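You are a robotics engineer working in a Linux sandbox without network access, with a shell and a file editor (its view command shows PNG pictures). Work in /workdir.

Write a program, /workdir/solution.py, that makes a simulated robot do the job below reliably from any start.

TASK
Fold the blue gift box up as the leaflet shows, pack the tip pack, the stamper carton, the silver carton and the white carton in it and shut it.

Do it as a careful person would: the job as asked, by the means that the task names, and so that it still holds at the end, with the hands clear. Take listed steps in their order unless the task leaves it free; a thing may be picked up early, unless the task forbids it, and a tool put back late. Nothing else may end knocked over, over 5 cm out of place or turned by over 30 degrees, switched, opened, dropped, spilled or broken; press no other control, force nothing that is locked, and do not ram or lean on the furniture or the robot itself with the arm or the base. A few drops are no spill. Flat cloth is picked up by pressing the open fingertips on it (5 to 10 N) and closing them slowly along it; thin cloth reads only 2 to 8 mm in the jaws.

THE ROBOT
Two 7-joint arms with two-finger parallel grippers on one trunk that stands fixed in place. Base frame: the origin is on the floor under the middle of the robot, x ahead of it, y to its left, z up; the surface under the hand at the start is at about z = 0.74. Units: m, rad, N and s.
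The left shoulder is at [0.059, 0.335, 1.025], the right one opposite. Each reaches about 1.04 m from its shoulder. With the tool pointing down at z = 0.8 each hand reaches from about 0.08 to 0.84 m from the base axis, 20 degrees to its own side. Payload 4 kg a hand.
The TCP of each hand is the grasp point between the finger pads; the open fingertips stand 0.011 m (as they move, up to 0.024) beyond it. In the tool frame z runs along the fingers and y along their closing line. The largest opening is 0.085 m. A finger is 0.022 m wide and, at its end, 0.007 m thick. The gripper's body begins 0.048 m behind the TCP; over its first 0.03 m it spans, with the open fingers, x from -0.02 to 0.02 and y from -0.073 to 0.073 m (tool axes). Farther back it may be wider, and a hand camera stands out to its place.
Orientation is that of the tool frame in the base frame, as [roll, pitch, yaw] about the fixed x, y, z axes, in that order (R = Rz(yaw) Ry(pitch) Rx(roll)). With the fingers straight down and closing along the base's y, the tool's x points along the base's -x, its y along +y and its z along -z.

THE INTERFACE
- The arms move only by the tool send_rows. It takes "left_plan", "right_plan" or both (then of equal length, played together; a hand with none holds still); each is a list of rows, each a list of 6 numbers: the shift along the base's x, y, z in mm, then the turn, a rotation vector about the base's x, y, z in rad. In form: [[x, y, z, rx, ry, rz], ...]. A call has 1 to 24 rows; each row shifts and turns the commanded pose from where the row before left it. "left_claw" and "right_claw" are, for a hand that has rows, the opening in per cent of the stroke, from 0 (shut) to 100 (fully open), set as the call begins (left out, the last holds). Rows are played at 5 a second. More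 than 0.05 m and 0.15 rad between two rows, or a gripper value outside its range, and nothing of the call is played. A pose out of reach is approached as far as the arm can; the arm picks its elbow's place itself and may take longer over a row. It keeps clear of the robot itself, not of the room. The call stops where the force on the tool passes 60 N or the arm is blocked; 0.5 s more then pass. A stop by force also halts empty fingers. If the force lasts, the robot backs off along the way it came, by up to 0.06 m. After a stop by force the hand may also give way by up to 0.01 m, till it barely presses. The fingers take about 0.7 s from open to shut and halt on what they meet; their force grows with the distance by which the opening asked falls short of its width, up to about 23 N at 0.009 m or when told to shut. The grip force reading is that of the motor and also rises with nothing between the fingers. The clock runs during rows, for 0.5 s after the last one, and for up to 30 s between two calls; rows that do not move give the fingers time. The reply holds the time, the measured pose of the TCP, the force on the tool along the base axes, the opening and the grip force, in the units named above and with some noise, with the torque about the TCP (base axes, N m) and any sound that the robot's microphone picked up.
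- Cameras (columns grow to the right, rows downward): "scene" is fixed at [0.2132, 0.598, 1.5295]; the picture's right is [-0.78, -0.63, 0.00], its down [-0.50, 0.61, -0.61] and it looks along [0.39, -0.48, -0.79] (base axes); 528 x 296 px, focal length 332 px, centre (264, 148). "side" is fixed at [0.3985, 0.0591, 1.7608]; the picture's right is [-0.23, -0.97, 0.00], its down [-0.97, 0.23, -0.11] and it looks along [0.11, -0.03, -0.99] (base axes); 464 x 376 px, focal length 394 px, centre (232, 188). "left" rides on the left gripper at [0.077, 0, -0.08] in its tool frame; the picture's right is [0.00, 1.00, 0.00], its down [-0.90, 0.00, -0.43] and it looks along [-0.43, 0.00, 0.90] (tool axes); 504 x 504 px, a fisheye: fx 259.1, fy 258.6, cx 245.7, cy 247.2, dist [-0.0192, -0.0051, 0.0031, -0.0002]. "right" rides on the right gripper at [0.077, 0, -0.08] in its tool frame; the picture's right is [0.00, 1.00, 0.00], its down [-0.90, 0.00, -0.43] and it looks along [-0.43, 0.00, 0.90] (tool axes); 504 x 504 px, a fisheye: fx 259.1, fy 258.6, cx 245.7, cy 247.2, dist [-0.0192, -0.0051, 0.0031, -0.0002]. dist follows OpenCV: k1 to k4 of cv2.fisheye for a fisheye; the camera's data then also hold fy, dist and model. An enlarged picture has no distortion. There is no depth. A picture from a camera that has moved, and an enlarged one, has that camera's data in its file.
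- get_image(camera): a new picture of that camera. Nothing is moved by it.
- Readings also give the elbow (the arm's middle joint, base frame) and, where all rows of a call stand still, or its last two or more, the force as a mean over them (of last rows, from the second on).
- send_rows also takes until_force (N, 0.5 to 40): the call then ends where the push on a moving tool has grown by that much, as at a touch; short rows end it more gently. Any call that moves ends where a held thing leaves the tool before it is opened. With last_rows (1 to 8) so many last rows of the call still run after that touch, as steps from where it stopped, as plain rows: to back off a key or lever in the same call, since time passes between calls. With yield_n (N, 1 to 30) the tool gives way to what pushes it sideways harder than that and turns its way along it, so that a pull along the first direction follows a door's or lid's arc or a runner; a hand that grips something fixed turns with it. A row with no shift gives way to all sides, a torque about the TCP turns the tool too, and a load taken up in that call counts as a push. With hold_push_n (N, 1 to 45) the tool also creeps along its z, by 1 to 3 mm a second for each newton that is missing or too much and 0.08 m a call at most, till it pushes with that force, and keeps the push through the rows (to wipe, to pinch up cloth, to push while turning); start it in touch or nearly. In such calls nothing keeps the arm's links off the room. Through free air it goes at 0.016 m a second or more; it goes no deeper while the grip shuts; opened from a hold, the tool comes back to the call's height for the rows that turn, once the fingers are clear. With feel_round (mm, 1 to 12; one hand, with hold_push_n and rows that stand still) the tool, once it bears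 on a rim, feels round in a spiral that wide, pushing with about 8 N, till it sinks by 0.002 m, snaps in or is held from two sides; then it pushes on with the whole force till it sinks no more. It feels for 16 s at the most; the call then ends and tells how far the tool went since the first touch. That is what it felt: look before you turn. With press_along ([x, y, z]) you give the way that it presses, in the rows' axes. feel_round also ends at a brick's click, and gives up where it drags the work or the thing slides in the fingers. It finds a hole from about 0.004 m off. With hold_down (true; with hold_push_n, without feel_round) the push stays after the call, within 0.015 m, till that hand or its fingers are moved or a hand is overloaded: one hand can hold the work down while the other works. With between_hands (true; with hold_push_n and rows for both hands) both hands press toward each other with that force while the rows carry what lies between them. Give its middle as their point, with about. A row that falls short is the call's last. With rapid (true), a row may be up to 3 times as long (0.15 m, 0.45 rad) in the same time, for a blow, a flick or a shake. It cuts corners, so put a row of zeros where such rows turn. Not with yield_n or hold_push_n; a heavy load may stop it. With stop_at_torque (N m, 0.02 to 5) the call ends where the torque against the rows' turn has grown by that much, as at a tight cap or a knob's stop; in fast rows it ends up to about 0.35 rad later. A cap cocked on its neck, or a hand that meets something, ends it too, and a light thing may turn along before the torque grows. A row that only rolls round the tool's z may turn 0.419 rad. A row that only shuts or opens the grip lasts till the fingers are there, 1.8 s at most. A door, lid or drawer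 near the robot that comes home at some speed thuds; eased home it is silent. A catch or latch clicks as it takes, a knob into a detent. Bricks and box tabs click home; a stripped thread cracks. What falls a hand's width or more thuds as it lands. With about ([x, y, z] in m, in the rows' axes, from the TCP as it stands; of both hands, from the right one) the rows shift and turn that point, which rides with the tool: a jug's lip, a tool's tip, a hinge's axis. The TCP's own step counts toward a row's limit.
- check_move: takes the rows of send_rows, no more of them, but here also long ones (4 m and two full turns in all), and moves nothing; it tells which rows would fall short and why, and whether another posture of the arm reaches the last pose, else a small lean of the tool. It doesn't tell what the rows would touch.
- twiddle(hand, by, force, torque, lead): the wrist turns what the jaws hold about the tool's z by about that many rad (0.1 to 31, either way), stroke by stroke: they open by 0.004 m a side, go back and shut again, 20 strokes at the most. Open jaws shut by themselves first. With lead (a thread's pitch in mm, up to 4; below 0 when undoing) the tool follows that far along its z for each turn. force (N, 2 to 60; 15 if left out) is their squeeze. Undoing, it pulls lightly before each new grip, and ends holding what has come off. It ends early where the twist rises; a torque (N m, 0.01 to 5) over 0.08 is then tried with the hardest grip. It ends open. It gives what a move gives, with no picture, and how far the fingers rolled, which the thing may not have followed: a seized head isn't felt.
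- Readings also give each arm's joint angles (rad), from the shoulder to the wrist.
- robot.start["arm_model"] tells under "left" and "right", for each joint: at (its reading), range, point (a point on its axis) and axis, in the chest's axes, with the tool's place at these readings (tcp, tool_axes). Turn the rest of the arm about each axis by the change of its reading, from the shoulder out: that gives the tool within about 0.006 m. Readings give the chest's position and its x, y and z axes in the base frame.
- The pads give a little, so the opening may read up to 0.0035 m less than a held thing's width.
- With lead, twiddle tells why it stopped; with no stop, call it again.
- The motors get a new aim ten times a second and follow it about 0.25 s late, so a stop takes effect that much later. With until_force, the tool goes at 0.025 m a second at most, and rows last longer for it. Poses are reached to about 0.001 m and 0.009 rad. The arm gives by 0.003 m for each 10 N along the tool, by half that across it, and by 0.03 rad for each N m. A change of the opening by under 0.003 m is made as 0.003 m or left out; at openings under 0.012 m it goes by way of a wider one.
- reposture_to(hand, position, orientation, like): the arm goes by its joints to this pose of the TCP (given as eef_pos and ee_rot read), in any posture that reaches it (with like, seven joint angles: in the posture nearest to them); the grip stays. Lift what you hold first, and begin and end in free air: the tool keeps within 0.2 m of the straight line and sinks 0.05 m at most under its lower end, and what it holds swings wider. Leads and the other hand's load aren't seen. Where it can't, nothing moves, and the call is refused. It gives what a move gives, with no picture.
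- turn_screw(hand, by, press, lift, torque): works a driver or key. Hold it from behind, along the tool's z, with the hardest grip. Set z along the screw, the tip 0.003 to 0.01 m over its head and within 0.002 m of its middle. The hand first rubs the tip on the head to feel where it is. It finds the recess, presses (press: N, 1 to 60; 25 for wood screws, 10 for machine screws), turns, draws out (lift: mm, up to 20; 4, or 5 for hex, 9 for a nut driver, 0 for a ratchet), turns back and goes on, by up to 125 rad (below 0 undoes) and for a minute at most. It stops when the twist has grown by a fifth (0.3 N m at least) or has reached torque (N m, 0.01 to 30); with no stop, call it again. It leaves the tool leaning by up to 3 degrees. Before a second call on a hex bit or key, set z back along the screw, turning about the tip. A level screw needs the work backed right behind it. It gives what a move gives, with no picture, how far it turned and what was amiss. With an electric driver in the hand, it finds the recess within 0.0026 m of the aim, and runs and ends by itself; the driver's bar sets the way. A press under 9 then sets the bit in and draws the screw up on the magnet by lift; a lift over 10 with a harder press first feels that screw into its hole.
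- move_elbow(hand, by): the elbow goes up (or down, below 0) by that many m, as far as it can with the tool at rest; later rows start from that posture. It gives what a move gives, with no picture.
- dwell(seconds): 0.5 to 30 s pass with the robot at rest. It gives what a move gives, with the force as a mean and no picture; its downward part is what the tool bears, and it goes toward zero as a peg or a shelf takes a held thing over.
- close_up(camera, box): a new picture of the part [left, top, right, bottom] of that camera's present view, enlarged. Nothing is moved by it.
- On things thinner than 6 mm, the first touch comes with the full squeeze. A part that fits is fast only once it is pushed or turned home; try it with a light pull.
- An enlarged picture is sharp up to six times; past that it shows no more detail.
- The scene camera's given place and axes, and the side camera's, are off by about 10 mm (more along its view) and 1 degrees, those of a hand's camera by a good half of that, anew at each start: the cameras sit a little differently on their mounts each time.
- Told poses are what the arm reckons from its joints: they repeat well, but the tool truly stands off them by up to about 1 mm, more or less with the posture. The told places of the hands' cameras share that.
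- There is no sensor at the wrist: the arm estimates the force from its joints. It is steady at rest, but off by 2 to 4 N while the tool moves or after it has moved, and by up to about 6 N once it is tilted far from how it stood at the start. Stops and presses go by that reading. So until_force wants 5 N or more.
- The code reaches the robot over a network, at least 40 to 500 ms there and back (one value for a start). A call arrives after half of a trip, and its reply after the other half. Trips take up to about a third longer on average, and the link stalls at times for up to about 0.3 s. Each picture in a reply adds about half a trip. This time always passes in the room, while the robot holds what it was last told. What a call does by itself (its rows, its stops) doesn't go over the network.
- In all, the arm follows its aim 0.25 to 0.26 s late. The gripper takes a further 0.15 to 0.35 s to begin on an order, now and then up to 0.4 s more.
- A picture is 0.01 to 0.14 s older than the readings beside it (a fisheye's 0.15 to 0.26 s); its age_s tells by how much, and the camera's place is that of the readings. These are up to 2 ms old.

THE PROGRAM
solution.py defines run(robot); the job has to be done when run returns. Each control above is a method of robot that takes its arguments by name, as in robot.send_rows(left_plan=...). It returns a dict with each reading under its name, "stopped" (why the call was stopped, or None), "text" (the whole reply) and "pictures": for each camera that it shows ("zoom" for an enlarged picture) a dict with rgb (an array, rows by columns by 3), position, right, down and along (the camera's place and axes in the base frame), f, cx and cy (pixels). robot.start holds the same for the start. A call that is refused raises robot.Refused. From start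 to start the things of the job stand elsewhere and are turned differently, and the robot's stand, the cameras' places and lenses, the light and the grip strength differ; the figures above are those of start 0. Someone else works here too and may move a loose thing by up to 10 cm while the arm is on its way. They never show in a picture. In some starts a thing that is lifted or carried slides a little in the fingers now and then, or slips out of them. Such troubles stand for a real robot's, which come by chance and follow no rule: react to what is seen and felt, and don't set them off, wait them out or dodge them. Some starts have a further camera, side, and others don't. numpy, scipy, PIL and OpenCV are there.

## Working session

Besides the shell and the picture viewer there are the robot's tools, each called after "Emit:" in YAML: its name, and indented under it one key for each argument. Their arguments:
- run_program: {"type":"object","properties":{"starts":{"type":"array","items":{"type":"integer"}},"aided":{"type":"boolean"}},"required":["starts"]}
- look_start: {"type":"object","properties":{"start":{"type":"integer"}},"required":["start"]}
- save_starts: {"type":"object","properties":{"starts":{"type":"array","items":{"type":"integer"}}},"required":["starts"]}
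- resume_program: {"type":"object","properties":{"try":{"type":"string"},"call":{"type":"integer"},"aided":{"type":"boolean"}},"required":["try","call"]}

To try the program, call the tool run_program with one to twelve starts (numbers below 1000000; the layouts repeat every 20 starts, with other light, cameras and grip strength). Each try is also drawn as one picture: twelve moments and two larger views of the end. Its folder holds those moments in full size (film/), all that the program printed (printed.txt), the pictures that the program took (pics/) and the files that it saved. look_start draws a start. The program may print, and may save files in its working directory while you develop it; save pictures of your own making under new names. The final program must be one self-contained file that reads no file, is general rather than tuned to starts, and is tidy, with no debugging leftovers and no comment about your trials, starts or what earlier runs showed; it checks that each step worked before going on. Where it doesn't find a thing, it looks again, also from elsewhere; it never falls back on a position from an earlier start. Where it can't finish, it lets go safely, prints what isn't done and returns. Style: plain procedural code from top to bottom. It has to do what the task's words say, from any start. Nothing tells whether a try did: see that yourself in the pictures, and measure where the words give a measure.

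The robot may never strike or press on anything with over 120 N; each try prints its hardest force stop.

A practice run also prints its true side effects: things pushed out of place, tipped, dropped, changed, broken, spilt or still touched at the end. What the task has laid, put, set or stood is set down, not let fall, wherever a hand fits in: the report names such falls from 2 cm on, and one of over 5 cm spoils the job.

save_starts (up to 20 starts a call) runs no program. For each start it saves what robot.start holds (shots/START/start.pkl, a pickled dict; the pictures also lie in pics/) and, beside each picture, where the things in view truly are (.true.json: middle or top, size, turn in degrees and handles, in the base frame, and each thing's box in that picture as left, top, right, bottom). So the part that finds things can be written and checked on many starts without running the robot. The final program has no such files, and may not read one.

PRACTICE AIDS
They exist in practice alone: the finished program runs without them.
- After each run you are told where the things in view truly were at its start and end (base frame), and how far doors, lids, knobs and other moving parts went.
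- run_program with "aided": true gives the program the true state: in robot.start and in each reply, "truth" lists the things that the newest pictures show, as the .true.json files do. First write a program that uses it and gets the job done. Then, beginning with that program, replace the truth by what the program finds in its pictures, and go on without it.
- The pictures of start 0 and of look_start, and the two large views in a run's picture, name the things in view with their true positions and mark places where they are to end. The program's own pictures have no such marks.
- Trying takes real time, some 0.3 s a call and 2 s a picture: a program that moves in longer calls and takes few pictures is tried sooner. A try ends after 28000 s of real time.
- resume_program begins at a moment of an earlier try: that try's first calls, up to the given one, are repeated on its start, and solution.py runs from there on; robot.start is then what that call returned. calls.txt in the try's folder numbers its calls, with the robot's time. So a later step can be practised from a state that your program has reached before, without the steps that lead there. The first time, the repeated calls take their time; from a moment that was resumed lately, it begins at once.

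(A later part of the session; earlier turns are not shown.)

```bash
cd /workdir && cat dev/pack.py
```

```text
SLOTS = {"tip pack": (-19.5, 5), "stamper carton": (22.5, 2), "silver carton": (-56, 0), "white carton": (56, 0)}


def within_reach(position, spin):
    """The right hand's pose there: upright, or leaning home where the arm wouldn't reach."""
    out = np.subtract(position, SHOULDERS["right"]) + (0, 0, WRIST)
    short = max(np.linalg.norm(out) - REACH + 8, 0.0)
    return np.array([*position, spin, *(-np.degrees(1.3 * short / WRIST) * out[:2] / np.linalg.norm(out[:2]))])


def over_item(place, height, back=0.0):
    spin = (place[3] + 210) % 180 - 120
    return within_reach(place[:3] + [*(-back * unit(spin)), height], spin)


def look_closely(name, guess):
    """Look at an item from straight above and aslant, and end with the open jaws over it."""
    pictures = []
    for height, back in ((125, 65), (62, 0)):
        go("right", [over_item(guess, height, back)], 85, rest=2)
        pictures.append(photo("right"))
    return fit_item(pictures, name, guess)


def look_around(y):
    pictures = []
    tuck_elbow("right")
    for x in sorted((420, 590), key=lambda x: abs(x - now["right"][0])):
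        go("right", [within_reach([x, y, TABLE + 260], 90)], 85, rest=2)
        tuck_elbow("right")
        pictures.append(photo("right"))
    return pictures


def find_item(name):
    """Where the item lies flat: looked for where it was last, then all over the table."""
    place, size = look_closely(name, now["items"][name]) if name in now["items"] else (None, None)
    for y in (-240, 0, -330, -120):
        if place is not None:
            break
        rise("right", 120)
        pictures = look_around(y)
        for other in sorted(ITEMS.keys() - now["items"].keys() | {name}):
            score, guess = match_top(pictures, other, ITEMS[other], np.array([530, y, BOARD + ITEMS[other][2]]), 310, 2.0, range(0, 180, 5))
            log('   rough', other, f'{score:.2f}', guess, item_error(other, guess))  # dbg
            if score > 0.2:
                now["items"].setdefault(other, guess)
                if other == name:
                    place, size = look_closely(name, guess)
    if place is None:
        raise RuntimeError("it isn't to be seen lying flat")
    now["items"][name] = place
    return place, size


def find_fallen(name):
    """The item as a block in whatever attitude it has come to rest, seen from four sides."""
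    centre = now["items"][name][:3]
    for height in (175, 120):
        pictures = []
        for aside in ((0, 0), (-70, -70), (0, -125), (70, -70)):
            go("right", [within_reach([*(centre[:2] + aside), TABLE + height], 90)], 85, rest=2)
            pictures.append(photo("right"))
        centre = find_lump(pictures, name, centre)
    score, solid = fit_solid(pictures, name, centre)
    keep_case(name, pictures, score, solid)  # dbg
    return solid if score > 0.6 else None


def note_place(name, solid):
    now["items"][name] = np.append(solid[0] + [0, 0, np.abs(solid[1][2]) @ solid[2] / 2], np.degrees(np.arctan2(*solid[1][1::-1, 0])))


def lies_in_slot(name, place, slack):
    off = to_frame(now["box"], place[:3])[:2] - SLOTS[name]
    return abs(off[0]) < slack and abs(off[1]) < slack + 5 and abs((place[3] - now["box"][3]) % 180 - 90) < 1.6 * slack


def grip_at(pose, width):
    if go("right", [pose], pace=5.0, until_force=9):
        raise RuntimeError("the fingers met something on their way to it")
    go("right", [now["right"]], width - 12, rest=5)
    st(f'grip {width}', 'right')  # dbg
    if not -5 < gap_of("right") - width < 3:
        raise RuntimeError("it wasn't caught")


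def carry(name, poses, **options):
    held = gap_of("right") - 5
    stopped = move({"right": poses}, held=held, **options)
    now["items"][name][:2] = now["right"][:2]
    if gap_of("right") <= held:
        st(f'slipped {stopped}', 'right')  # dbg
        raise RuntimeError("it has slipped from the fingers")
    require("until_force" not in options and stopped)


def release():
    st('down', 'right')  # dbg
    go("right", [now["right"]], gap_of("right") + 9, rest=4)
    rise("right", 100)


def set_aside(name, solid, lean):
    """Carry the held item to the free table in front of the box, turn it level and lay it down."""
    pose = pose_at([0, 0, 0], 90, (0, -lean))
    turn = axes_of(pose) @ axes_of(now["right"]).T
    laid = to_base(now["box"], [0, -155, np.abs(turn[2] @ solid[1]) @ solid[2] / 2]), turn @ solid[1], solid[2]
    pose[:3] = laid[0] - turn @ (solid[0] - now["right"][:3])
    carry(name, [shifted("right", [0, 0, 68])], pace=12.0)
    carry(name, [pose + [0, 0, height, 0, 0, 0] for height in (75, 22)], pace=20.0)
    touch_down("right", 29)
    release()
    note_place(name, laid)


def nudge(name, solid):
    """Draw an item that can't be gripped toward its slot, with the fingertips lightly on its top."""
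    note_place(name, solid)
    top = now["items"][name]
    spin = now["box"][3] + (top[3] - now["box"][3]) % 180 - 90
    go("right", [within_reach([*top[:2], height], spin) for height in (TABLE + 120, top[2] + 35)], 18, pace=20.0)
    if touch_down("right", 22, 5) > 18:
        raise RuntimeError("its top wasn't felt")
    go("right", [shifted("right", 2.5 * give("right"))], pace=3.0, rest=2)
    now["items"][name] = np.append(to_base(now["box"], [*SLOTS[name], top[2] - TABLE]), now["box"][3] + 90)
    go("right", [shifted("right", now["items"][name][:3] - top[:3]) + [0, 0, 0, now["box"][3] - spin, 0, 0]], pace=2.0, turn_pace=3.0, rest=2)
    st('nudged', 'right')  # dbg
    rise("right", 100)
    look()


def fetch_out(name, solid):
    """Take an item that lies awkwardly by whichever faces are free, and lay it in front of the box."""
    grip = plan_grip(name, solid)
    log('   plan', grip and (to_frame(now['box'], grip[0][:3]), grip[0][3:], grip[1:]))  # dbg
    if grip is None:
        return nudge(name, solid)
    pose, width, lean = grip
    before = pose[:3] - 50 * axes_of(pose)[:, 2]
    rise("right", 130)
    go("right", [[*before[:2], height, *pose[3:]] for height in (TABLE + 130, before[2])], width + 8, pace=25.0, rest=2)
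    grip_at(pose, width)
    set_aside(name, solid, lean)


def lay_flat(name):
    """See how an item has come to rest after a mishap, and lay it flat if it stands or leans."""
    look()
    for _ in range(3):
        solid = find_fallen(name)
        if solid is None:
            return
        note_place(name, solid)
        if np.abs(solid[1][2, 1:]).max() > 0.985 and solid[0][2] - np.abs(solid[1][2]) @ solid[2] / 2 < BOARD + 4:
            return
        fetch_out(name, solid)


def put_in(name, place, size):
    """Take an item by its ends, carry it low to the box and lower it, a little aside from its neighbour, into its slot."""
    below, (u, v) = min(size[2] - 11, 10), SLOTS[name]
    pose, opening, aside = over_item(place, below + tip_length(size[0]) - size[2]), min(size[0] + 24, 85), u + 6 * np.sign(u)
    if clearance(pose, opening, obstacles(name)) < 1:
        return fetch_out(name, solid_of(place, size))

    def underside_at(u, v, z):
        return pose_at([u, v, z + below], 0, gap=size[0])
    go("right", [over_item(place, 35)], opening, pace=15.0, rest=2)
    grip_at(pose, size[0])
    height = 42 if to_frame(now["box"], place[:3])[1] < -130 else 66
    carry(name, [shifted("right", [0, 0, underside_at(0, 0, height)[2] - pose[2]])], pace=15.0)
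    carry(name, [underside_at(aside, -140, height), underside_at(aside, -120, 66)], pace=30.0, rest=2)
    find_box([photo(hand) for hand in HANDS])
    seen()  # dbg
    carry(name, [underside_at(aside, v, 66)], pace=20.0, rest=1)
    carry(name, [underside_at(aside, v, 20), underside_at(u, v, 6)], pace=5.0, until_force=6)
    height = tip_of("right")[2] - below - TABLE
    now["items"][name] = np.append(now["right"][:2], [TABLE + height + size[2], now["right"][3] + 90])
    if height > 15:
        return set_aside(name, solid_of(now["items"][name], size), 0)
    if force("right")[2] < 5:
        touch_down("right", height + 3)
    now["items"][name][2] = TABLE + CARD + size[2]
    release()


def pack(name, slack):
    """Put the item in till it is seen to lie in its slot; one that fell there is taken up and set down again."""
    upset = False
    for tries_left in range(7, -1, -1):
        try:
            if upset:
                lay_flat(name)
            place, size = find_item(name)
            now["packed"].pop(name, None)
            if lies_in_slot(name, place, slack if tries_left > 2 else 9) and not (upset and tries_left > 2):
                now["packed"][name] = size
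                return
            if tries_left:
                put_in(name, place, size)
            upset = False
        except RuntimeError as trouble:
            print(f"With the {name}: {trouble}")
            log('!!', trouble)  # dbg
            upset = name in now["items"]
            stand_clear()
    raise RuntimeError(f"the {name} doesn't lie in the box")


def on_lid(angle, reach=48.0):
    """The left hand's pose with its shut fingers on the lid's outside, while the back wall stands."""
    away = 1.4 + 11 * abs(np.cos(np.radians(angle + 15)))
    return pose_at([0, *([66.6, 49.3] + reach * unit(90 + angle) + away * unit(angle))], 90, (0, 15))


def swing_lid():
    """Push the lid up from behind and over the box, while the right hand keeps the box from sliding off."""
    def behind(wall):
        reach, lean = np.interp(wall, [50, 90], [160, 100]), np.interp(wall, [40, 90], [40, 15])
        return pose_at([0, *([66.6, 1.4] + reach * unit(wall) + 12.5 * unit(wall - 90))], 90, (0, lean))
    go("right", [pose_at([0, -72.5, z], -90, (0, -25)) for z in (100, 60)], 0, pace=20.0)
    if not 8 < touch_down("right", 20) < 18:
        raise RuntimeError("the front wall wasn't felt")
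    bear("right", 16)
    now["holder"] = "right"
    look()
    st('hold', 'right')  # dbg
    if np.any(np.abs(to_frame(now["box"], tip_of("right"))[:2] - (0, -72.5)) > (15, 5)):
        raise RuntimeError("the box has moved")
    first = now["creases"]["back wall"]
    go("left", [pose_at([0, 300, z], 90, (0, 40)) for z in (190, 55)], 0)
    go("left", [behind(wall) for wall in np.linspace(first - 8, 90, 10)], pace=12.0)
    st('lid up', 'left', 'right')  # dbg
    go("left", [on_lid(angle, 50) for angle in np.linspace(5, 65, 13)], pace=6.0)
    wait(3)
    st('lid 65', 'left', 'right')  # dbg
    let_up("right", 3)
    now["holder"] = None


def shut_lid():
    def tucking(v, z, lean=-5):
        return pose_at([0, v, z], -90, (0, lean))
    look()
    swing_lid()
    go("right", [tucking(-94, 53, -25), tucking(-96, 75, -25), tucking(-103, 73)], pace=6.0)
    go("left", [on_lid(67)], pace=4.0)
    st('ready', 'left', 'right')  # dbg
    go("right", [tucking(-85, 69), tucking(-74, 64), tucking(-64, 59)], pace=4.0)
    st('tucked', 'left', 'right')  # dbg
    require(move({"left": [on_lid(73), on_lid(80)], "right": [tucking(-66, 55)]}, pace=2.0))
    st('lid 80', 'left', 'right')  # dbg
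    go("right", [tucking(-91, 61), tucking(-111, 100)], pace=10.0)
    go("left", [on_lid(90)], pace=2.0)
    st('lid 90', 'left')  # dbg
    go("right", [tucking(-58, 100, -20), tucking(-58, 75, -20)], pace=15.0)
    touch_down("right", 28, 12)
    st('flush', 'left', 'right')  # dbg
    wait(4)
    require(move({hand: [shifted(hand, [0, 0, 60])] for hand in HANDS}, pace=6.0))
    st('off')  # dbg
    now["creases"].update(dict.fromkeys(PANELS.keys() - {"base"}, 90.0))
    wait(4)
```

```bash
cd /workdir && cat dev/loose.py dev/main.py dev/dbg.py dev/x5.py
```

```text
def solid_of(place, size):
    """A block, as its middle, axes and size, from the middle of its top and its yaw."""
    return place[:3] - [0, 0, size[2] / 2], rot_z(place[3]), np.array(size, float)


def obstacles(name):
    """The table, the box's standing walls and the items packed beside this one, as blocks."""
    blocks = [([0, 0, -50], (2000, 2000, 100)), ([0, 0, 1], (163, 133, 4)), ([0, -63.2, 25], (163, 9.6, 51))]
    for sign in (-1, 1):
        blocks += [([81.5 * sign, 0, 25], (3, 127, 49)), ([57 * sign, 64.5, 25], (50, 7, 49))]
    return [(to_base(now["box"], middle), rot_z(now["box"][3]), np.array(size)) for middle, size in blocks] + [
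        solid_of(now["items"][other], size) for other, size in now["packed"].items() if other != name]


def lattice(size, counts):
    return np.stack(np.meshgrid(*(np.linspace(-side / 2, side / 2, count) for side, count in zip(size, counts))), -1).reshape(-1, 3)


def distance_to(solid, points):
    beyond = np.abs((points - solid[0]) @ solid[1]) - solid[2] / 2
    return np.linalg.norm(np.maximum(beyond, 0), axis=-1) + np.minimum(beyond.max(-1), 0)


def ray_hits(solid, eye, rays):
    """How far along each ray meets the block, and how far within the block's outline it passes."""
    middle, half, along = (solid[1].T @ (solid[0] - eye))[:, None], solid[2][:, None] / 2, solid[1].T @ rays + 1e-9
    one, two = [1, 2, 0], [2, 0, 1]
    within = half[one] * abs(along[two]) + half[two] * abs(along[one]) - abs(middle[one] * along[two] - middle[two] * along[one])
    return (middle / along - half / abs(along)).max(0), (within / np.sqrt(1 - along ** 2 + 1e-6)).min(0)


def item_mask(picture, name):
    """1 on the item's colour and 0 beside it, and how far that can be trusted in glare, darkness and wide pale patches."""
    tint, green = picture["tint"], picture["green"]
    if name == "tip pack":
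        mask = np.minimum((-0.05 - green) / 0.03, (0.33 - tint) / 0.03)
    elif name == "stamper carton":
        mask = np.minimum((green - 0.03) / 0.03, (tint - 0.3) / 0.05)
    else:
        mask = np.minimum.reduce([tint - 0.07, 0.36 - tint, 0.08 - np.abs(green), picture["light"] - 0.25]) / 0.04
    mask = cv2.morphologyEx(np.clip(mask, 0, 1).astype(np.float32), cv2.MORPH_OPEN, np.ones((3, 3)))
    trust = picture["lit"] * (picture["rgb"].min(2) < 235)
    trust[int(picture["cy"]) + 40:] = 0
    if ITEMS[name][1] < 30:
        _, patches, stats, _ = cv2.connectedComponentsWithStats((mask > 0.3).astype(np.uint8))
        trust[(patches > 0) & (stats[patches, 2:4].max(-1) > 130)] = 0
    return cv2.morphologyEx(mask, cv2.MORPH_CLOSE, np.ones((7, 7))), trust


def sight_lines(pictures, name, centre, half, step):
    """For each picture: its eye, rays through the place, how far they are free, what they show and how surely."""
    grid = plan_grid(centre[2], step, np.concatenate([centre[:2] - half, centre[:2] + half]))
    views = []
    for picture in pictures:
        eye, pixels = eye_of(picture), project(picture, grid)
        rays = (grid - eye).reshape(-1, 3).T / np.linalg.norm(grid - eye, axis=-1).ravel()
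        hits = [ray_hits(solid, eye, rays) for solid in obstacles(name)[2:]]
        free = np.min([np.where(within > 0, far, 1e3) for far, within in hits], axis=0)
        views.append((eye, rays, free, *(sample(image, pixels).ravel() for image in item_mask(picture, name))))
    return views


def fit_solid(pictures, name, centre):
    """The item near the centre as a block at rest in any attitude, and how well that covers it in the pictures (0 to 1)."""
    blocks, size = obstacles(name), np.array(ITEMS[name], float)

    def misses(numbers, views, blur):
        middle, axes, halo = numbers[:3], cv2.Rodrigues(numbers[3:6] / 30)[0], numbers[6]
        points = middle + lattice(size, (9, 3, 3)) @ axes.T
        sunk = [3 * np.minimum(distance_to(block, points), 0) for block in blocks]
        parts = [np.concatenate([*sunk, [8 * halo, np.sqrt(40 * abs(middle[2] - TABLE))]]) / blur]
        for eye, rays, free, mask, trust in views:
            far, within = ray_hits((middle, axes, size), eye, rays)
            parts.append(trust * (np.clip(0.5 + np.minimum(within + halo, free - far + blur) / (2 * blur), 0, 1) - mask))
        return np.concatenate(parts)

    def refined(numbers, views, blur):
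        found = least_squares(misses, numbers, args=(views, blur), max_nfev=20)
        return found.cost, found.x, found.fun
    coarse = sight_lines(pictures, name, centre, 70, 3.0)
    starts = [np.concatenate([centre, 30 * turn, [0]]) for turn in Rotation.random(200, random_state=0).as_rotvec()]
    starts.sort(key=lambda numbers: np.square(misses(numbers, coarse, 5.0)).sum())
    _, numbers, _ = min((refined(numbers, coarse, 3.0) for numbers in starts[:12]), key=lambda found: found[0])
    fine = sight_lines(pictures, name, numbers[:3], 55, 1.2)
    _, numbers, left = refined(numbers, fine, 1.0)
    shown = np.concatenate([mask * trust for *_, mask, trust in fine])
    return 1 - np.sum(left[-len(shown):] ** 2) / (shown @ shown + 1), (numbers[:3], cv2.Rodrigues(numbers[3:6] / 30)[0], size)


def find_lump(pictures, name, near):
    """The spot, not far from where the item was last, that shows its colour in all the pictures."""
    grid = np.array([plan_grid(TABLE + z, 5.0, np.concatenate([near[:2] - 220, near[:2] + 220])) for z in range(10, 70, 10)])
    masks = [np.multiply(*item_mask(picture, name)) for picture in pictures]
    shown = np.array([np.mean([sample(mask, project(picture, level)) for picture, mask in zip(pictures, masks)], axis=0) ** 3 for level in grid])
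    for other, place in now["items"].items():
        if other != name:
            shown *= distance_to(solid_of(place, now["packed"].get(other, ITEMS[other])), grid) > 4
    score = ndimage.gaussian_filter(shown, (0.7, 1.5, 1.5)) - ndimage.gaussian_filter(shown, (0.7, 8, 8))
    return grid[np.unravel_index((score / (1 + np.sum((grid - near) ** 2, axis=-1) / 150 ** 2)).argmax(), score.shape)]


def clearance(pose, gap, blocks):
    """How near the right hand's fingers, body and camera come to the blocks."""
    x, share, back = (lattice((22, 1, 57), (5, 3, 20)) + (0, 0.5, 28.5)).T
    y = gap / 2 + share * np.interp(back, [6, 7, 30, 41, 45], [6.5, 12.5, 13, 25, 31.5])
    fingers = [np.column_stack([x, sign * y, tip_length(gap) - back]) for sign in (-1, 1)]
    points = np.vstack([*fingers, lattice((40, 146, 0), (8, 25, 1)) + (0, 0, -48), lattice((45, 40, 0), (9, 8, 1)) + (77, 0, -58)])
    return min(distance_to(block, pose[:3] + points @ axes_of(pose).T).min() for block in blocks)


def plan_grip(name, solid):
    """The best free grip on a block: the hand's pose, the width gripped and the lean that lays it level."""
    (middle, axes, size), blocks, best = solid, obstacles(name) + [solid], (-np.inf, None)
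    for across, sign, lean in itertools.product(np.flatnonzero(np.abs(axes[2]) < 0.6), (-1, 1), (0, 15, 30)):
        y, width = sign * axes[:, across], size[across]
        x = np.cross(y, [0, 0, -1]) / np.hypot(*y[:2])
        tool = np.column_stack([x, y, np.cross(x, y)]) @ Rotation.from_euler("y", -lean, degrees=True).as_matrix()
        length = axes[:, int(across == 0)] @ tool
        slant = (np.degrees(np.arctan2(length[2], length[0])) + 45) % 180 - 45
        level = np.clip(slant, 0, 35)
        for spot in lattice(size - 4, np.where(np.arange(3) == across, 1, 7)) * (np.arange(3) != across):
            pose = pose_of(middle + axes @ spot - (tip_length(width) - 6) * tool[:, 2], tool, 45)
            pad = pose[:3] + (lattice((20, 0, 24), (6, 1, 7)) + (0, 0, tip_length(width) - 14)) @ tool.T
            touching = np.mean(distance_to(solid, pad) < 0)
            worth = (150 * min(touching, 0.5) - abs(slant - level) - 0.5 * np.linalg.norm(spot) - 0.3 * lean
                     - 30 * abs(y[2]) - 15 * (across == 2) - 0.04 * abs(pose[3] - 45))
            if touching > 0.2 and worth + 60 > best[0] and np.linalg.norm(pose[:3] - WRIST * tool[:, 2] - SHOULDERS["right"]) < REACH:
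                room = clearance(pose, width + 8, blocks)
                if room > 0.5 and worth + 20 * min(room, 3) > best[0]:
                    best = worth + 20 * min(room, 3), (pose, width, level)
    return best[1]


def attempt(step, *creases):
    """Do a step, back off if it goes wrong, and see how its creases stand."""
    try:
        step()
    except RuntimeError as trouble:
        print(f"At the {creases[0]}: {trouble}")
        log('!!', trouble)  # dbg
        stand_clear()
    look(*creases)


def fold(name, wanted, step, *others):
    """Work at a crease till it is seen to stay at the wanted angle; after three tries a little less will do."""
    stage(name + str(wanted))  # dbg
    for _ in range(3):
        if now["creases"].get(name, 0.0) < wanted:
            attempt(step, name, *others)
    if now["creases"][name] < 0.88 * wanted:
        raise RuntimeError(f"the {name} doesn't stay folded")


def fold_up():
    for _ in range(4):
        if "goal" not in now or np.abs(now["box"] - now["goal"]).max() > 25:
            attempt(slide_blank, "left side")
    if "goal" not in now or np.abs(now["box"] - now["goal"]).max() > 40:
        raise RuntimeError("the blank couldn't be slid into reach")
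    for name in ("left side", "right side"):
        fold(name, 74, lambda: raise_side(name))
    for hand, name in (("left", "left back ear"), ("left", "right back ear"), ("right", "left front ear"), ("right", "right front ear")):
        fold(name, 65, lambda: fold_ear(hand, name))
    fold("front wall", 82, lock_front_wall)
    fold("flap", 28, lambda: fold_lid_part("flap", 92, 2))
    fold("back wall", 3, lambda: raise_back_wall(90, 20, 0), "flap")
    for name in ("left wing", "right wing"):
        fold(name, 84, lambda: fold_lid_part(name, 162, 4))
    fold("flap", 50, lambda: fold_lid_part("flap", 112, 2))
    fold("back wall", 20, lambda: raise_back_wall(80, 40, 40))


def pack_up():
    let_go()
    look("back wall")
    for slack in (4.5, 9):
        for name in ITEMS:
            stage(name + str(slack))  # dbg
            pack(name, slack)
    rise("right", 120)


def shut():
    fold("lid", 86, shut_lid)


def run(robot):
    now.update(robot=robot, reply=robot.start, holder=None, creases={}, items={}, packed={}, mounts=dict.fromkeys(HANDS, np.zeros(6)))
    now.update({hand: measured(hand) for hand in HANDS})
    dbg_init()  # dbg
    steps = [("finding the blank", survey), ("folding the box", fold_up), ("packing it", pack_up), ("shutting it", shut)]
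    try:
        while steps:
            if todo(steps[0][1].__name__):  # dbg
                steps[0][1]()
            steps.pop(0)
        stage('end')  # dbg
        print("The box is folded, packed and shut.")
    except (RuntimeError, robot.Refused) as trouble:
        print(f"Not done: {', '.join(name for name, _ in steps)} ({trouble}).")
        log("Not done:", trouble)  # dbg
        stand_clear()


import json, pickle, base64
np.set_printoptions(precision=1, suppress=True, linewidth=200)
AB = {'left side': 'LS', 'right side': 'RS', 'left front ear': 'lfe', 'right front ear': 'rfe', 'left back ear': 'lbe', 'right back ear': 'rbe',
      'front wall': 'FW', 'wall top': 'WT', 'inner wall': 'IW', 'back wall': 'BW', 'lid': 'LID', 'flap': 'FLAP', 'left wing': 'lw', 'right wing': 'rw'}
DBG = {'calls': 0, 'truth': {}, 'last': {}, 'looks': []}
RESUME = None
STOP = None


def log(*a):
    with open('log.txt', 'a') as f:
        print(*a, file=f)


def note_truth(r):
    for t in r.get('truth', []):
        DBG['truth'][t['name'].replace('blue gift box ', '').replace('lid wing', 'wing').replace('lid flap', 'flap')] = t


class Spy:
    def __init__(self, robot):
        self.robot = robot; self.start = robot.start; self.Refused = robot.Refused
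    def __getattr__(self, name):
        def call(**k):
            DBG['calls'] += 1
            r = getattr(self.robot, name)(**k)
            note_truth(r)
            if 'right_elbow' in r:
                DBG['elbow'] = min(DBG.get('elbow', 0), r['right_elbow'][1])
            if name not in ('get_image', 'close_up'):
                for l in r['text'].split('\n'):
                    if not l.startswith(('left_', 'right_', 'time_s', 'chest', 'left joints', 'right joints')) and l.strip() and 'by as much as was asked' not in l and 'held thing left' not in l and 'stops so far' not in l and 'can: row 1' not in l and 'touch' not in l:
                        log('   >>', l[:160])
            return r
        return call


def dbg_init():
    note_truth(now['robot'].start)
    now['robot'] = Spy(now['robot'])
    if RESUME:
        now['reply'] = now['robot'].dwell(seconds=0.5)
        state = pickle.loads(base64.b64decode(RESUME[min(RESUME, key=lambda t: abs(t + 1 - now['reply']['time_s']))]))
        DBG['calls'] = state.pop('calls') + 1
        now.update(state)
        if isinstance(now.get('packed'), set): now['packed'] = {n: ITEMS[n] for n in now['packed']}


def stage(name):
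    state = {k: v for k, v in now.items() if k not in ('robot', 'reply', 'survey', 'things')}
    state['calls'] = DBG['calls']; state['stage'] = name
    with open('stages.txt', 'a') as f:
        f.write(f"{name}|{DBG['calls']}|{base64.b64encode(pickle.dumps(state)).decode()}\n")
    log(f"== {name} (call {DBG['calls']}, {now['reply']['time_s']:.0f}s) elbow before {DBG.pop('elbow', 0)}")
    if name == STOP:
        raise KeyError('stop for practice')


def true_angles():
    return {n: DBG['truth'][n]['now'] for n in AB if n in DBG['truth']}


def true_box():
    b = DBG['truth'].get('blue gift box')
    return None if b is None else np.array([b['centre'][0] * 1000, b['centre'][1] * 1000, 740.0, b['yaw']])


def box_error():
    b = true_box()
    return '' if b is None else f"box{to_frame(now['box'], b[:3])[:2]} {b[3] - now['box'][3]:.1f} t{DBG['truth']['blue gift box']['tilt']}"


def st(tag, *hands):
    box = now['box']; s = ''
    for h in hands:
        s += f" {h[0]}:{to_frame(box, tip_of(h))} F{(force(h) @ rot_z(box[3])).round()} g{gap_of(h):.1f}"
    a = true_angles()
    ch = ' '.join(f"{AB[n]}={v:.0f}" for n, v in a.items() if abs(v - DBG['last'].get(n, 0)) >= 2)
    DBG['last'].update({n: v for n, v in a.items() if abs(v - DBG['last'].get(n, 0)) >= 2})
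    log(f"{now['reply']['time_s']:.0f}s {tag}{s} | {ch} {box_error()}")


def seen(fresh=()):
    a = true_angles()
    DBG['last'].update(a)
    log(f"{now['reply']['time_s']:.0f}s   look {now['box'][[0, 1, 3]]} {now['counts']} {box_error()} " + ' '.join(
        f"{AB[n]}={now['creases'].get(n, 0):.0f}/{a.get(n, np.nan):.0f}" for n in AB if n in now['creases'] and (abs(now['creases'][n] - a.get(n, 0)) > 4 or n in fresh)))
    DBG['looks'].append(dict(call=DBG['calls'], box=now['box'].tolist(), creases=dict(now['creases']), truth=dict(DBG['truth']),
                             mounts={h: m.tolist() for h, m in now['mounts'].items()}, holder=now['holder']))
    json.dump(DBG['looks'], open('looks.json', 'w'))


PHASES = ['survey', 'fold_up', 'pack_up', 'shut']


def todo(name):
    if PHASES.index(name) < PHASES.index(now.get('phase', 'survey')):
        return False
    now['phase'] = name
    if name != 'survey':
        stage(name)
    return True


def item_error(name, place):
    t = DBG['truth'].get(name)
    if t is None:
        return ''
    return f"err{place[:2] - 1000 * np.array(t['centre'][:2])} z{place[2] - 1000 * t['foot_top_z'][1]:.0f} {(place[3] - t['yaw'] + 90) % 180 - 90:.0f} t{t['tilt']} uv{to_frame(now['box'], 1000 * np.array(t['centre']))}"


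def keep_case(name, pictures, score, solid):
    t = DBG['truth'].get(name)
    log(f"   solid {name} {score:.2f} uv{to_frame(now['box'], solid[0])} inclines{np.degrees(np.arcsin(np.clip(solid[1][2], -1, 1)))}",
        t and f"err{solid[0] - 1000 * np.array(t['centre'])} tilt {np.degrees(np.arccos(solid[1][2, 2])):.0f}/{t['tilt']}")
    keep = ('rgb', 'position', 'right', 'down', 'along', 'f', 'fy', 'cx', 'cy', 'dist', 'hand')
    DBG['cases'] = DBG.get('cases', -1) + 1
    pickle.dump(dict(name=name, truth=DBG['truth'], now={k: now[k] for k in ('box', 'creases', 'items', 'packed', 'mounts')},
                     ring=[{k: p[k] for k in keep} for p in pictures]), open(f"case{DBG['cases']}.pkl", 'wb'))


def keep_flat(name, pictures, guess):
    keep = ('rgb', 'position', 'right', 'down', 'along', 'f', 'fy', 'cx', 'cy', 'dist', 'hand')
    DBG['flats'] = DBG.get('flats', -1) + 1
    pickle.dump(dict(name=name, guess=guess, truth=DBG['truth'], now={k: now[k] for k in ('box', 'creases', 'items', 'packed', 'mounts')},
                     pics=[{k: p[k] for k in keep} for p in pictures]), open(f"flat{DBG['flats']:02d}.pkl", 'wb'))


plain_carry = carry
DROPS = {}


def carry(name, poses, **options):
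    """Practice only: lets the item go somewhere on its way over the front wall."""
    rng = DBG.setdefault('rng', np.random.default_rng(int(now['reply']['time_s'] * 10) + SEED))
    if options.get('rest') == 1 and DROPS.get(name, 0) < 2:
        DROPS[name] = DROPS.get(name, 0) + 1
        start, end = now['right'].copy(), np.array(poses[-1])
        v = rng.uniform(-100, -10); moving = rng.random() < 0.4
        width = gap_of('right')
        at = start + (end - start) * (v - 35 * moving + 120) / 122
        go('right', [at], pace=20.0)
        go('right', [at + (end - start) * 0.8 * moving], width + 10, pace=20.0, rest=0 if moving else 4)
        log(f'   DROP {name} v={v:.0f} moving={moving}')
        now['items'][name][:2] = now['right'][:2]
        raise RuntimeError('it has slipped from the fingers')
    return plain_carry(name, poses, **options)


SEED = 1
```

```bash
cd /workdir && cat dev/fold.py
```

```text
def survey():
    """Find the flat blank, and learn from it how the hand cameras sit."""
    for hand in HANDS:
        tuck_elbow(hand)
    for x in (450, 520, 380):
        pictures = []
        for y, z, spin in ((330, 1000, 180), (60, 960, 180), (60, 1000, 0), (330, 960, 0)):
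            move_both([x, y, z, -spin, 0, 0], [x + 10, y - 270, z, spin, 0, 0], 85, rest=2)
            pictures += [photo(hand) for hand in HANDS]
        score, counts, box, mounts = find_blank(pictures)
        log('survey', score, counts, box, mounts)  # dbg
        if score > 0.8 and min(sum(counts[0::2]), sum(counts[1::2])) > 250:
            now.update(box=box, mounts=mounts, survey=pictures)
            return
    raise RuntimeError("no flat blank is to be seen")


def vantage(hand, height=230):
    """A pose from which the hand's camera sees the box; the left one stands farther back as the work goes on."""
    v, lean = (190, 20) if now["creases"].get("back wall", 0.0) > 20 else (130, 10) if "front wall" in now["creases"] else (60, 10)
    v, lean = (-80, -10) if hand == "right" else (v, lean)
    return pose_at([0, v, height], 90 * np.sign(lean), (0, lean), 85, frame=[*now["box"][:3], WORK[3]])


def look(*creases):
    """Look at the box from above with the hands that are free, and read these creases anew."""
    for height in (230, 300):
        free = [hand for hand in HANDS if hand != now["holder"]]
        require(move({hand: [vantage(hand, height)] for hand in free}, dict.fromkeys(free, 85), rest=2))
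        for hand in free:
            settle(hand)
        pictures = [photo(hand) for hand in HANDS]
        if find_box(pictures):
            for name in creases:
                read_crease(pictures, name, range(0, 91 if name in ("lid", "flap") else 121, 3))
            if creases:
                find_box(pictures)
            seen(creases)  # dbg
            return
    raise RuntimeError("the box isn't to be seen")


def press_on(hand, spot, toward, lean, gap):
    """Pin the card down at a spot with a hand that leans out of the other's way; false if it isn't felt there."""
    go(hand, [pose_at([*spot, 95], toward, lean * unit(toward), gap)], gap)
    go(hand, [shifted(hand, [0, 0, -40])])
    height = 55 - touch_down(hand, 62, 7)
    st(f'press {height:.1f}', hand)  # dbg
    if not -3 < height < 15:
        go(hand, [shifted(hand, [0, 0, 95 - height])])
        return False
    bear(hand, 35)
    now["holder"] = hand
    if spot[1] > 66:
        now["creases"]["base"] = now["creases"].pop("back wall", 0.0)
    return True


def let_go():
    hand, now["holder"] = now["holder"], None
    if "base" in now["creases"]:
        now["creases"]["back wall"] = now["creases"].pop("base")
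    if hand:
        let_up(hand, 5)
        go(hand, [shifted(hand, [0, 0, 90])], pace=20.0)


def stand_clear():
    """Open the jaws a little and lift both hands off the work."""
    let_go()
    wait(0.5)
    for hand in HANDS:
        settle(hand)
        move({hand: [now[hand]]}, {hand: gap_of(hand) + 12}, rest=3)
        move({hand: [shifted(hand, [0, 0, max(TABLE + 140 - now[hand][2], 0)])]}, pace=15.0)


def hold(hand, spot, toward, lean, gap):
    for _ in range(4):
        if now["holder"] == hand and np.linalg.norm(to_frame(now["box"], tip_of(hand))[:2] - spot) < 12:
            return
        if now["holder"]:
            let_go()
            look()
        press_on(hand, spot, toward, lean, gap)
        look()
    raise RuntimeError("the box couldn't be held down")


def stance(name):
    """The jaws' opening at a panel, and the lean that keeps the inner finger off the card."""
    return (85.0, 3.0) if PANELS[name][2][0] else (32.0, 8.0)


def beside(name, reach, height, gap=None):
    """The hand's pose with the outer finger's inner edge so far out from a panel's crease and so high."""
    (crease, out), (wide, lean) = PANELS[name][1:3], stance(name)
    return pose_at([*(crease + reach * out), height], 90 * abs(out[0]), lean * out, gap or wide, out)


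def pinching(name, height=18.0, gap=3.0):
    return beside(name, 1.5 + 18 * np.tan(np.radians(stance(name)[1])), height, gap)


def length_of(name):
    crease, out, outline = PANELS[name][1:]
    return ((outline - crease) @ out)[np.abs((outline - crease) @ out[::-1]) < 15].max()


def sweep(name, first, last, floor=0.0):
    """The finger's way as it pushes a panel from one angle to another: under its edge first, then behind its face."""
    degrees = np.linspace(first, last, int(abs(last - first) / 5) + 2)
    behind, angles, length = np.interp(degrees, [55, 60], [0, 1]), np.radians(degrees), length_of(name)
    reaches = (length - 11) * np.cos(angles) + 1.5 * behind * np.sin(angles)
    heights = (length - 5.5 - 5.5 * behind) * np.sin(angles) + floor * (1 - behind) + 1.5 * behind * (1 - np.cos(angles))
    return [beside(name, reach, height) for reach, height in zip(reaches, heights)]


def tip_up(hand, name):
    """Catch a panel's edge with the inside of a finger and push it up to 60 degrees, unless it stands higher."""
    angle, floor = now["creases"].get(name, 0.0), 0.0
    first, outside = max(angle - 10, 0.0), length_of(name) * np.cos(np.radians(min(angle, 90))) + 6
    go(hand, [beside(name, outside, 90)], stance(name)[0])
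    if first < 5:
        go(hand, [beside(name, outside, 9)])
        first, floor = 0.0, max(8 - touch_down(hand, 13), -3.0)
        go(hand, [beside(name, outside, floor), sweep(name, 0, 0, floor)[0]], pace=3.0)
        st(f'edge {name} {floor:.1f}', hand)  # dbg
    else:
        go(hand, [beside(name, outside, (length_of(name) - 11) * np.sin(np.radians(first)))], pace=15.0)
    go(hand, sweep(name, first, max(first, 60), floor), pace=4.0)
    return max(first, 60)


def fold_over(hand, name, top, seconds, newtons=0):
    """Fold a panel well past upright and keep it there a while, since the crease springs back."""
    go(hand, sweep(name, tip_up(hand, name), top), pace=8.0)
    if newtons:
        way = rot_z(now["box"][3]) @ [*(-0.45 * PANELS[name][2]), -0.9]
        go(hand, [now[hand]], rest=5 * seconds - 1, hold_push_n=newtons, press_along=way.tolist())
        st(f'over {name}', hand)  # dbg
        settle(hand)
    else:
        wait(seconds)
        st(f'over {name}', hand)  # dbg
    go(hand, sweep(name, top, 60) + [beside(name, 24, 36), beside(name, 24, 90)], pace=15.0)
    now["creases"][name] = 0.57 * top + newtons / 2


def take_panel(hand, name):
    """Stand a panel up and pinch it."""
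    go(hand, sweep(name, tip_up(hand, name), 110), pace=6.0)
    st(f'tipped {name}', hand)  # dbg
    go(hand, sweep(name, 110, 70) + [beside(name, 16, 66), beside(name, 40, 66), beside(name, 40, 18)], pace=12.0)
    st(f'backed {name}', hand)  # dbg
    go(hand, [pinching(name, gap=None)], pace=6.0)
    if stance(name)[0] > 32:
        go(hand, [pinching(name, gap=58), pinching(name, gap=32)], 32, pace=7.0, rest=1)
    go(hand, [pinching(name)], 0, pace=4.0, rest=2)
    st(f'pinch {name}', hand)  # dbg
    now["creases"][name] = 82.0
    return 1.0 < gap_of(hand) < 6


def slide_blank():
    """Stand the left side up and, by it, slide the blank to where both hands reach all of it."""
    toward = float(np.clip(-105 - now["box"][3], -90, 20))
    hold("right", 38 * unit(toward) + (10, 0), toward, 30, 60)
    places = plan_slide(now["survey"])
    if take_panel("left", "left side"):
        let_up("right", 5)
        now["holder"] = None
        go("right", [shifted("right", [0, 0, 90]), vantage("right") + [0, -120, 0, 0, 0, 0]])
        way = []
        for now["box"] in [now["box"], *places]:
            way.append(pinching("left side", 19.5))
        go("left", way, pace=12.0, turn_pace=4.0)
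        st('slid', 'left')  # dbg
        now["goal"] = places[-1]
    go("left", [now["left"]], 85, rest=3)
    go("left", [shifted("left", [0, 0, 70])], pace=15.0)
    now["creases"]["left side"] = 60.0


def raise_side(name):
    hold("right", (-15 * PANELS[name][2][0], -35), -90, 30, 60)
    fold_over("left", name, 130, 5, 12)


def fold_ear(hand, name):
    """Push an ear round with the shut fingers, low down so that its side doesn't tip over instead."""
    if hand == "left":
        hold("right", (-15, -35), -90, 30, 60)
    else:
        hold("left", (0, 25), 90, 20, 30)
    signs, top = np.sign(PANELS[name][1]), 142
    spin = 0 if name == "left back ear" else 90 * signs[1]

    def peg(angle, clear=0.0, height=None):
        place = [np.interp(angle, [0, 90, 150], [83, 84, 88]), 60.2] + 33 * unit(angle + 90) + (13.5 + clear) * unit(angle)
        lean = signs * [np.interp(angle, [0, 90, 150], [15 if spin else 5, 0, -4]), np.interp(angle, [0, 60], [8, 14])]
        return pose_at([*(signs * place), height or np.interp(angle, [40, 90], [9, 20])], spin, lean)
    go(hand, [peg(0, 18, 80)], 0)
    go(hand, [peg(0, 18)], pace=25.0)
    go(hand, [peg(angle) for angle in np.linspace(0, top, 11)], pace=12.0)
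    wait(4)
    st(f'ear {name}', hand)  # dbg
    go(hand, [peg(angle) for angle in np.arange(top, 59, -15)] + [peg(60, 0, 80)], pace=20.0)
    now["creases"][name] = 0.58 * top


def at_front(v, z, lean=(0, 0), gap=0.0, finger=-1):
    """The right hand's pose over the front wall, by the inner edge of its outer finger (or its inner one, +1)."""
    return pose_at([44, v, z], 0, lean, gap, (0, finger))


def roll_inner_wall():
    """Carry the front wall up by the inner wall, turn that over the ears, and end with a finger on either side."""
    if not take_panel("right", "inner wall"):
        return False
    go("right", [at_front(*([-66.6, 1.4] + 54.7 * unit(180 - wall) + 18 * unit(100 - wall / 5)), (0, wall / 5 - 10))
                 for wall in np.linspace(0, 92, 13)], pace=6.0)
    wait(4)
    st('carried', 'right')  # dbg
    over = [at_front(*([-64, 55] + 25 * unit(180 - angle) + 1.5 * unit(270 - angle)), (0, 5 - (angle - 100) * 0.19), 24) for angle in range(100, 181, 10)]
    go("right", over[:1], 24, pace=4.0, rest=2)
    go("right", over, pace=5.0)
    st('over', 'right')  # dbg
    go("right", [at_front(-39, 56.5, (0, -10))], 0, pace=4.0, rest=2)
    go("right", [at_front(-37, 56.5, (0, 6))], pace=4.0)
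    go("right", [at_front(-36, 56.5, (0, 6), 36, 1)], 36, pace=5.0, rest=2)
    st('reopen', 'right')  # dbg
    return True


def straddle_front_wall():
    """Take a rolled front wall that has sprung open between the fingers again."""
    def pushing(wall, gap=60.0):
        return at_front(*([-66.6, 1.4] + 38 * unit(180 - wall) + 1.5 * unit(270 - wall)), (0, -20), gap)
    first = now["creases"]["front wall"] - 15
    go("right", [pushing(first) + [0, 0, 70, 0, 0, 0]], 60)
    go("right", [pushing(wall) for wall in np.linspace(first, 90, 8)], pace=8.0)
    st('upright', 'right')  # dbg
    go("right", [pushing(90, 38)], 38, pace=4.0, rest=1)
    st('straddle', 'right')  # dbg
    return True


def lock_front_wall():
    """Squeeze the inner wall against the front wall, and press it down till its tabs are in their slots."""
    hold("left", (0, 25), 90, 20, 30)
    if not (straddle_front_wall if now["creases"].get("inner wall", 0.0) > 60 and now["creases"].get("front wall", 0.0) > 25 else roll_inner_wall)():
        raise RuntimeError("the inner wall wasn't caught")
    for gap, v, z in ((36, -73, 42), (30, -73, 32), (20, -72, 26), (0, -69, 25)):
        go("right", [at_front(v, z, (0, 0), max(gap, 9))], gap, pace=3.0, rest=2)
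        st(f'squeeze {gap}', 'right')  # dbg
    wait(3)
    st('waited', 'right')  # dbg
    go("right", [at_front(-68, 24, (12, 0), 9)], 15, turn_pace=4.0, rest=1)
    st('eased', 'right')  # dbg
    go("right", [now["right"]], 0, rest=5)
    st('shut', 'right')  # dbg
    let_go()
    ridge = [pose_at([-48, -62, z], 90, (-5, 10)) for z in (72, 35)]
    go("left", [pose_at([-48, 0, 90], 90, (-5, 20)), ridge[0]], 0, pace=20.0)
    go("left", [ridge[1]], pace=3.0, rest=2)
    st('ridge', 'left', 'right')  # dbg
    for _ in range(4):
        go("right", [shifted("right", 7 * give("right"))], pace=3.0, rest=2)
        st('rdown', 'left', 'right')  # dbg
    go("right", [now["right"]], 40, rest=4)
    st('open', 'left', 'right')  # dbg
    wait(3)
    go("left", [ridge[0]], pace=6.0)
    st('up', 'left', 'right')  # dbg
    go("left", [pose_at([0, 80, 120], 90, (0, 10))])
    go("right", [shifted("right", [0, 0, 80])], pace=15.0)
    now["creases"].update(dict.fromkeys([name for name in now["creases"] if "back ear" not in name] + ["front wall", "wall top", "inner wall"], 90.0))


def raise_back_wall(top, flap_at_top, back_to):
    """Carry the back wall up by the lid's flap, and ease it back to an angle."""
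    hold("right", (0, 15), -90, 20, 40)

    def held(wall, flap, reach=18.0, gap=0.0):
        return pose_at([0, *([66.6, 1.4] + 171.2 * unit(wall) + reach * unit(wall + flap))], 0, (0, 90 - wall - flap), gap)
    wall, flap = now["creases"].get("back wall", 0.0), max(now["creases"]["flap"], 62.0)
    go("left", [held(wall, flap, 80, 42)], 42)
    go("left", [held(wall, flap, 20, 42)], pace=10.0)
    go("left", [held(wall, flap)], 0, pace=4.0, rest=4)
    st('pinch flap', 'left')  # dbg
    if 1.0 < gap_of("left") < 6:
        way = [(angle, np.interp(angle, [wall, top], [flap, flap_at_top])) for angle in np.linspace(wall, top, 10)]
        go("left", [held(*angles) for angles in way], pace=15.0)
        wait(3 if back_to else 0.5)
        st('carried', 'left')  # dbg
        wall, flap = back_to, np.interp(back_to, [0, 40], [75, 58])
        go("left", [held(*angles) for angles in np.linspace(way[-1], (wall, flap), 8)], pace=15.0, rest=0 if back_to else 10)
        now["creases"].update({"back wall": 8 + back_to / 2, "flap": 52.0})
    go("left", [held(wall, flap, 20, 42)], 42, rest=3)
    go("left", [held(wall, flap, 80, 42)], pace=20.0)


def fold_lid_part(name, top, seconds):
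    hold("right", (0, 142), -90, 30, 40)
    fold_over("left", name, top, seconds)
```

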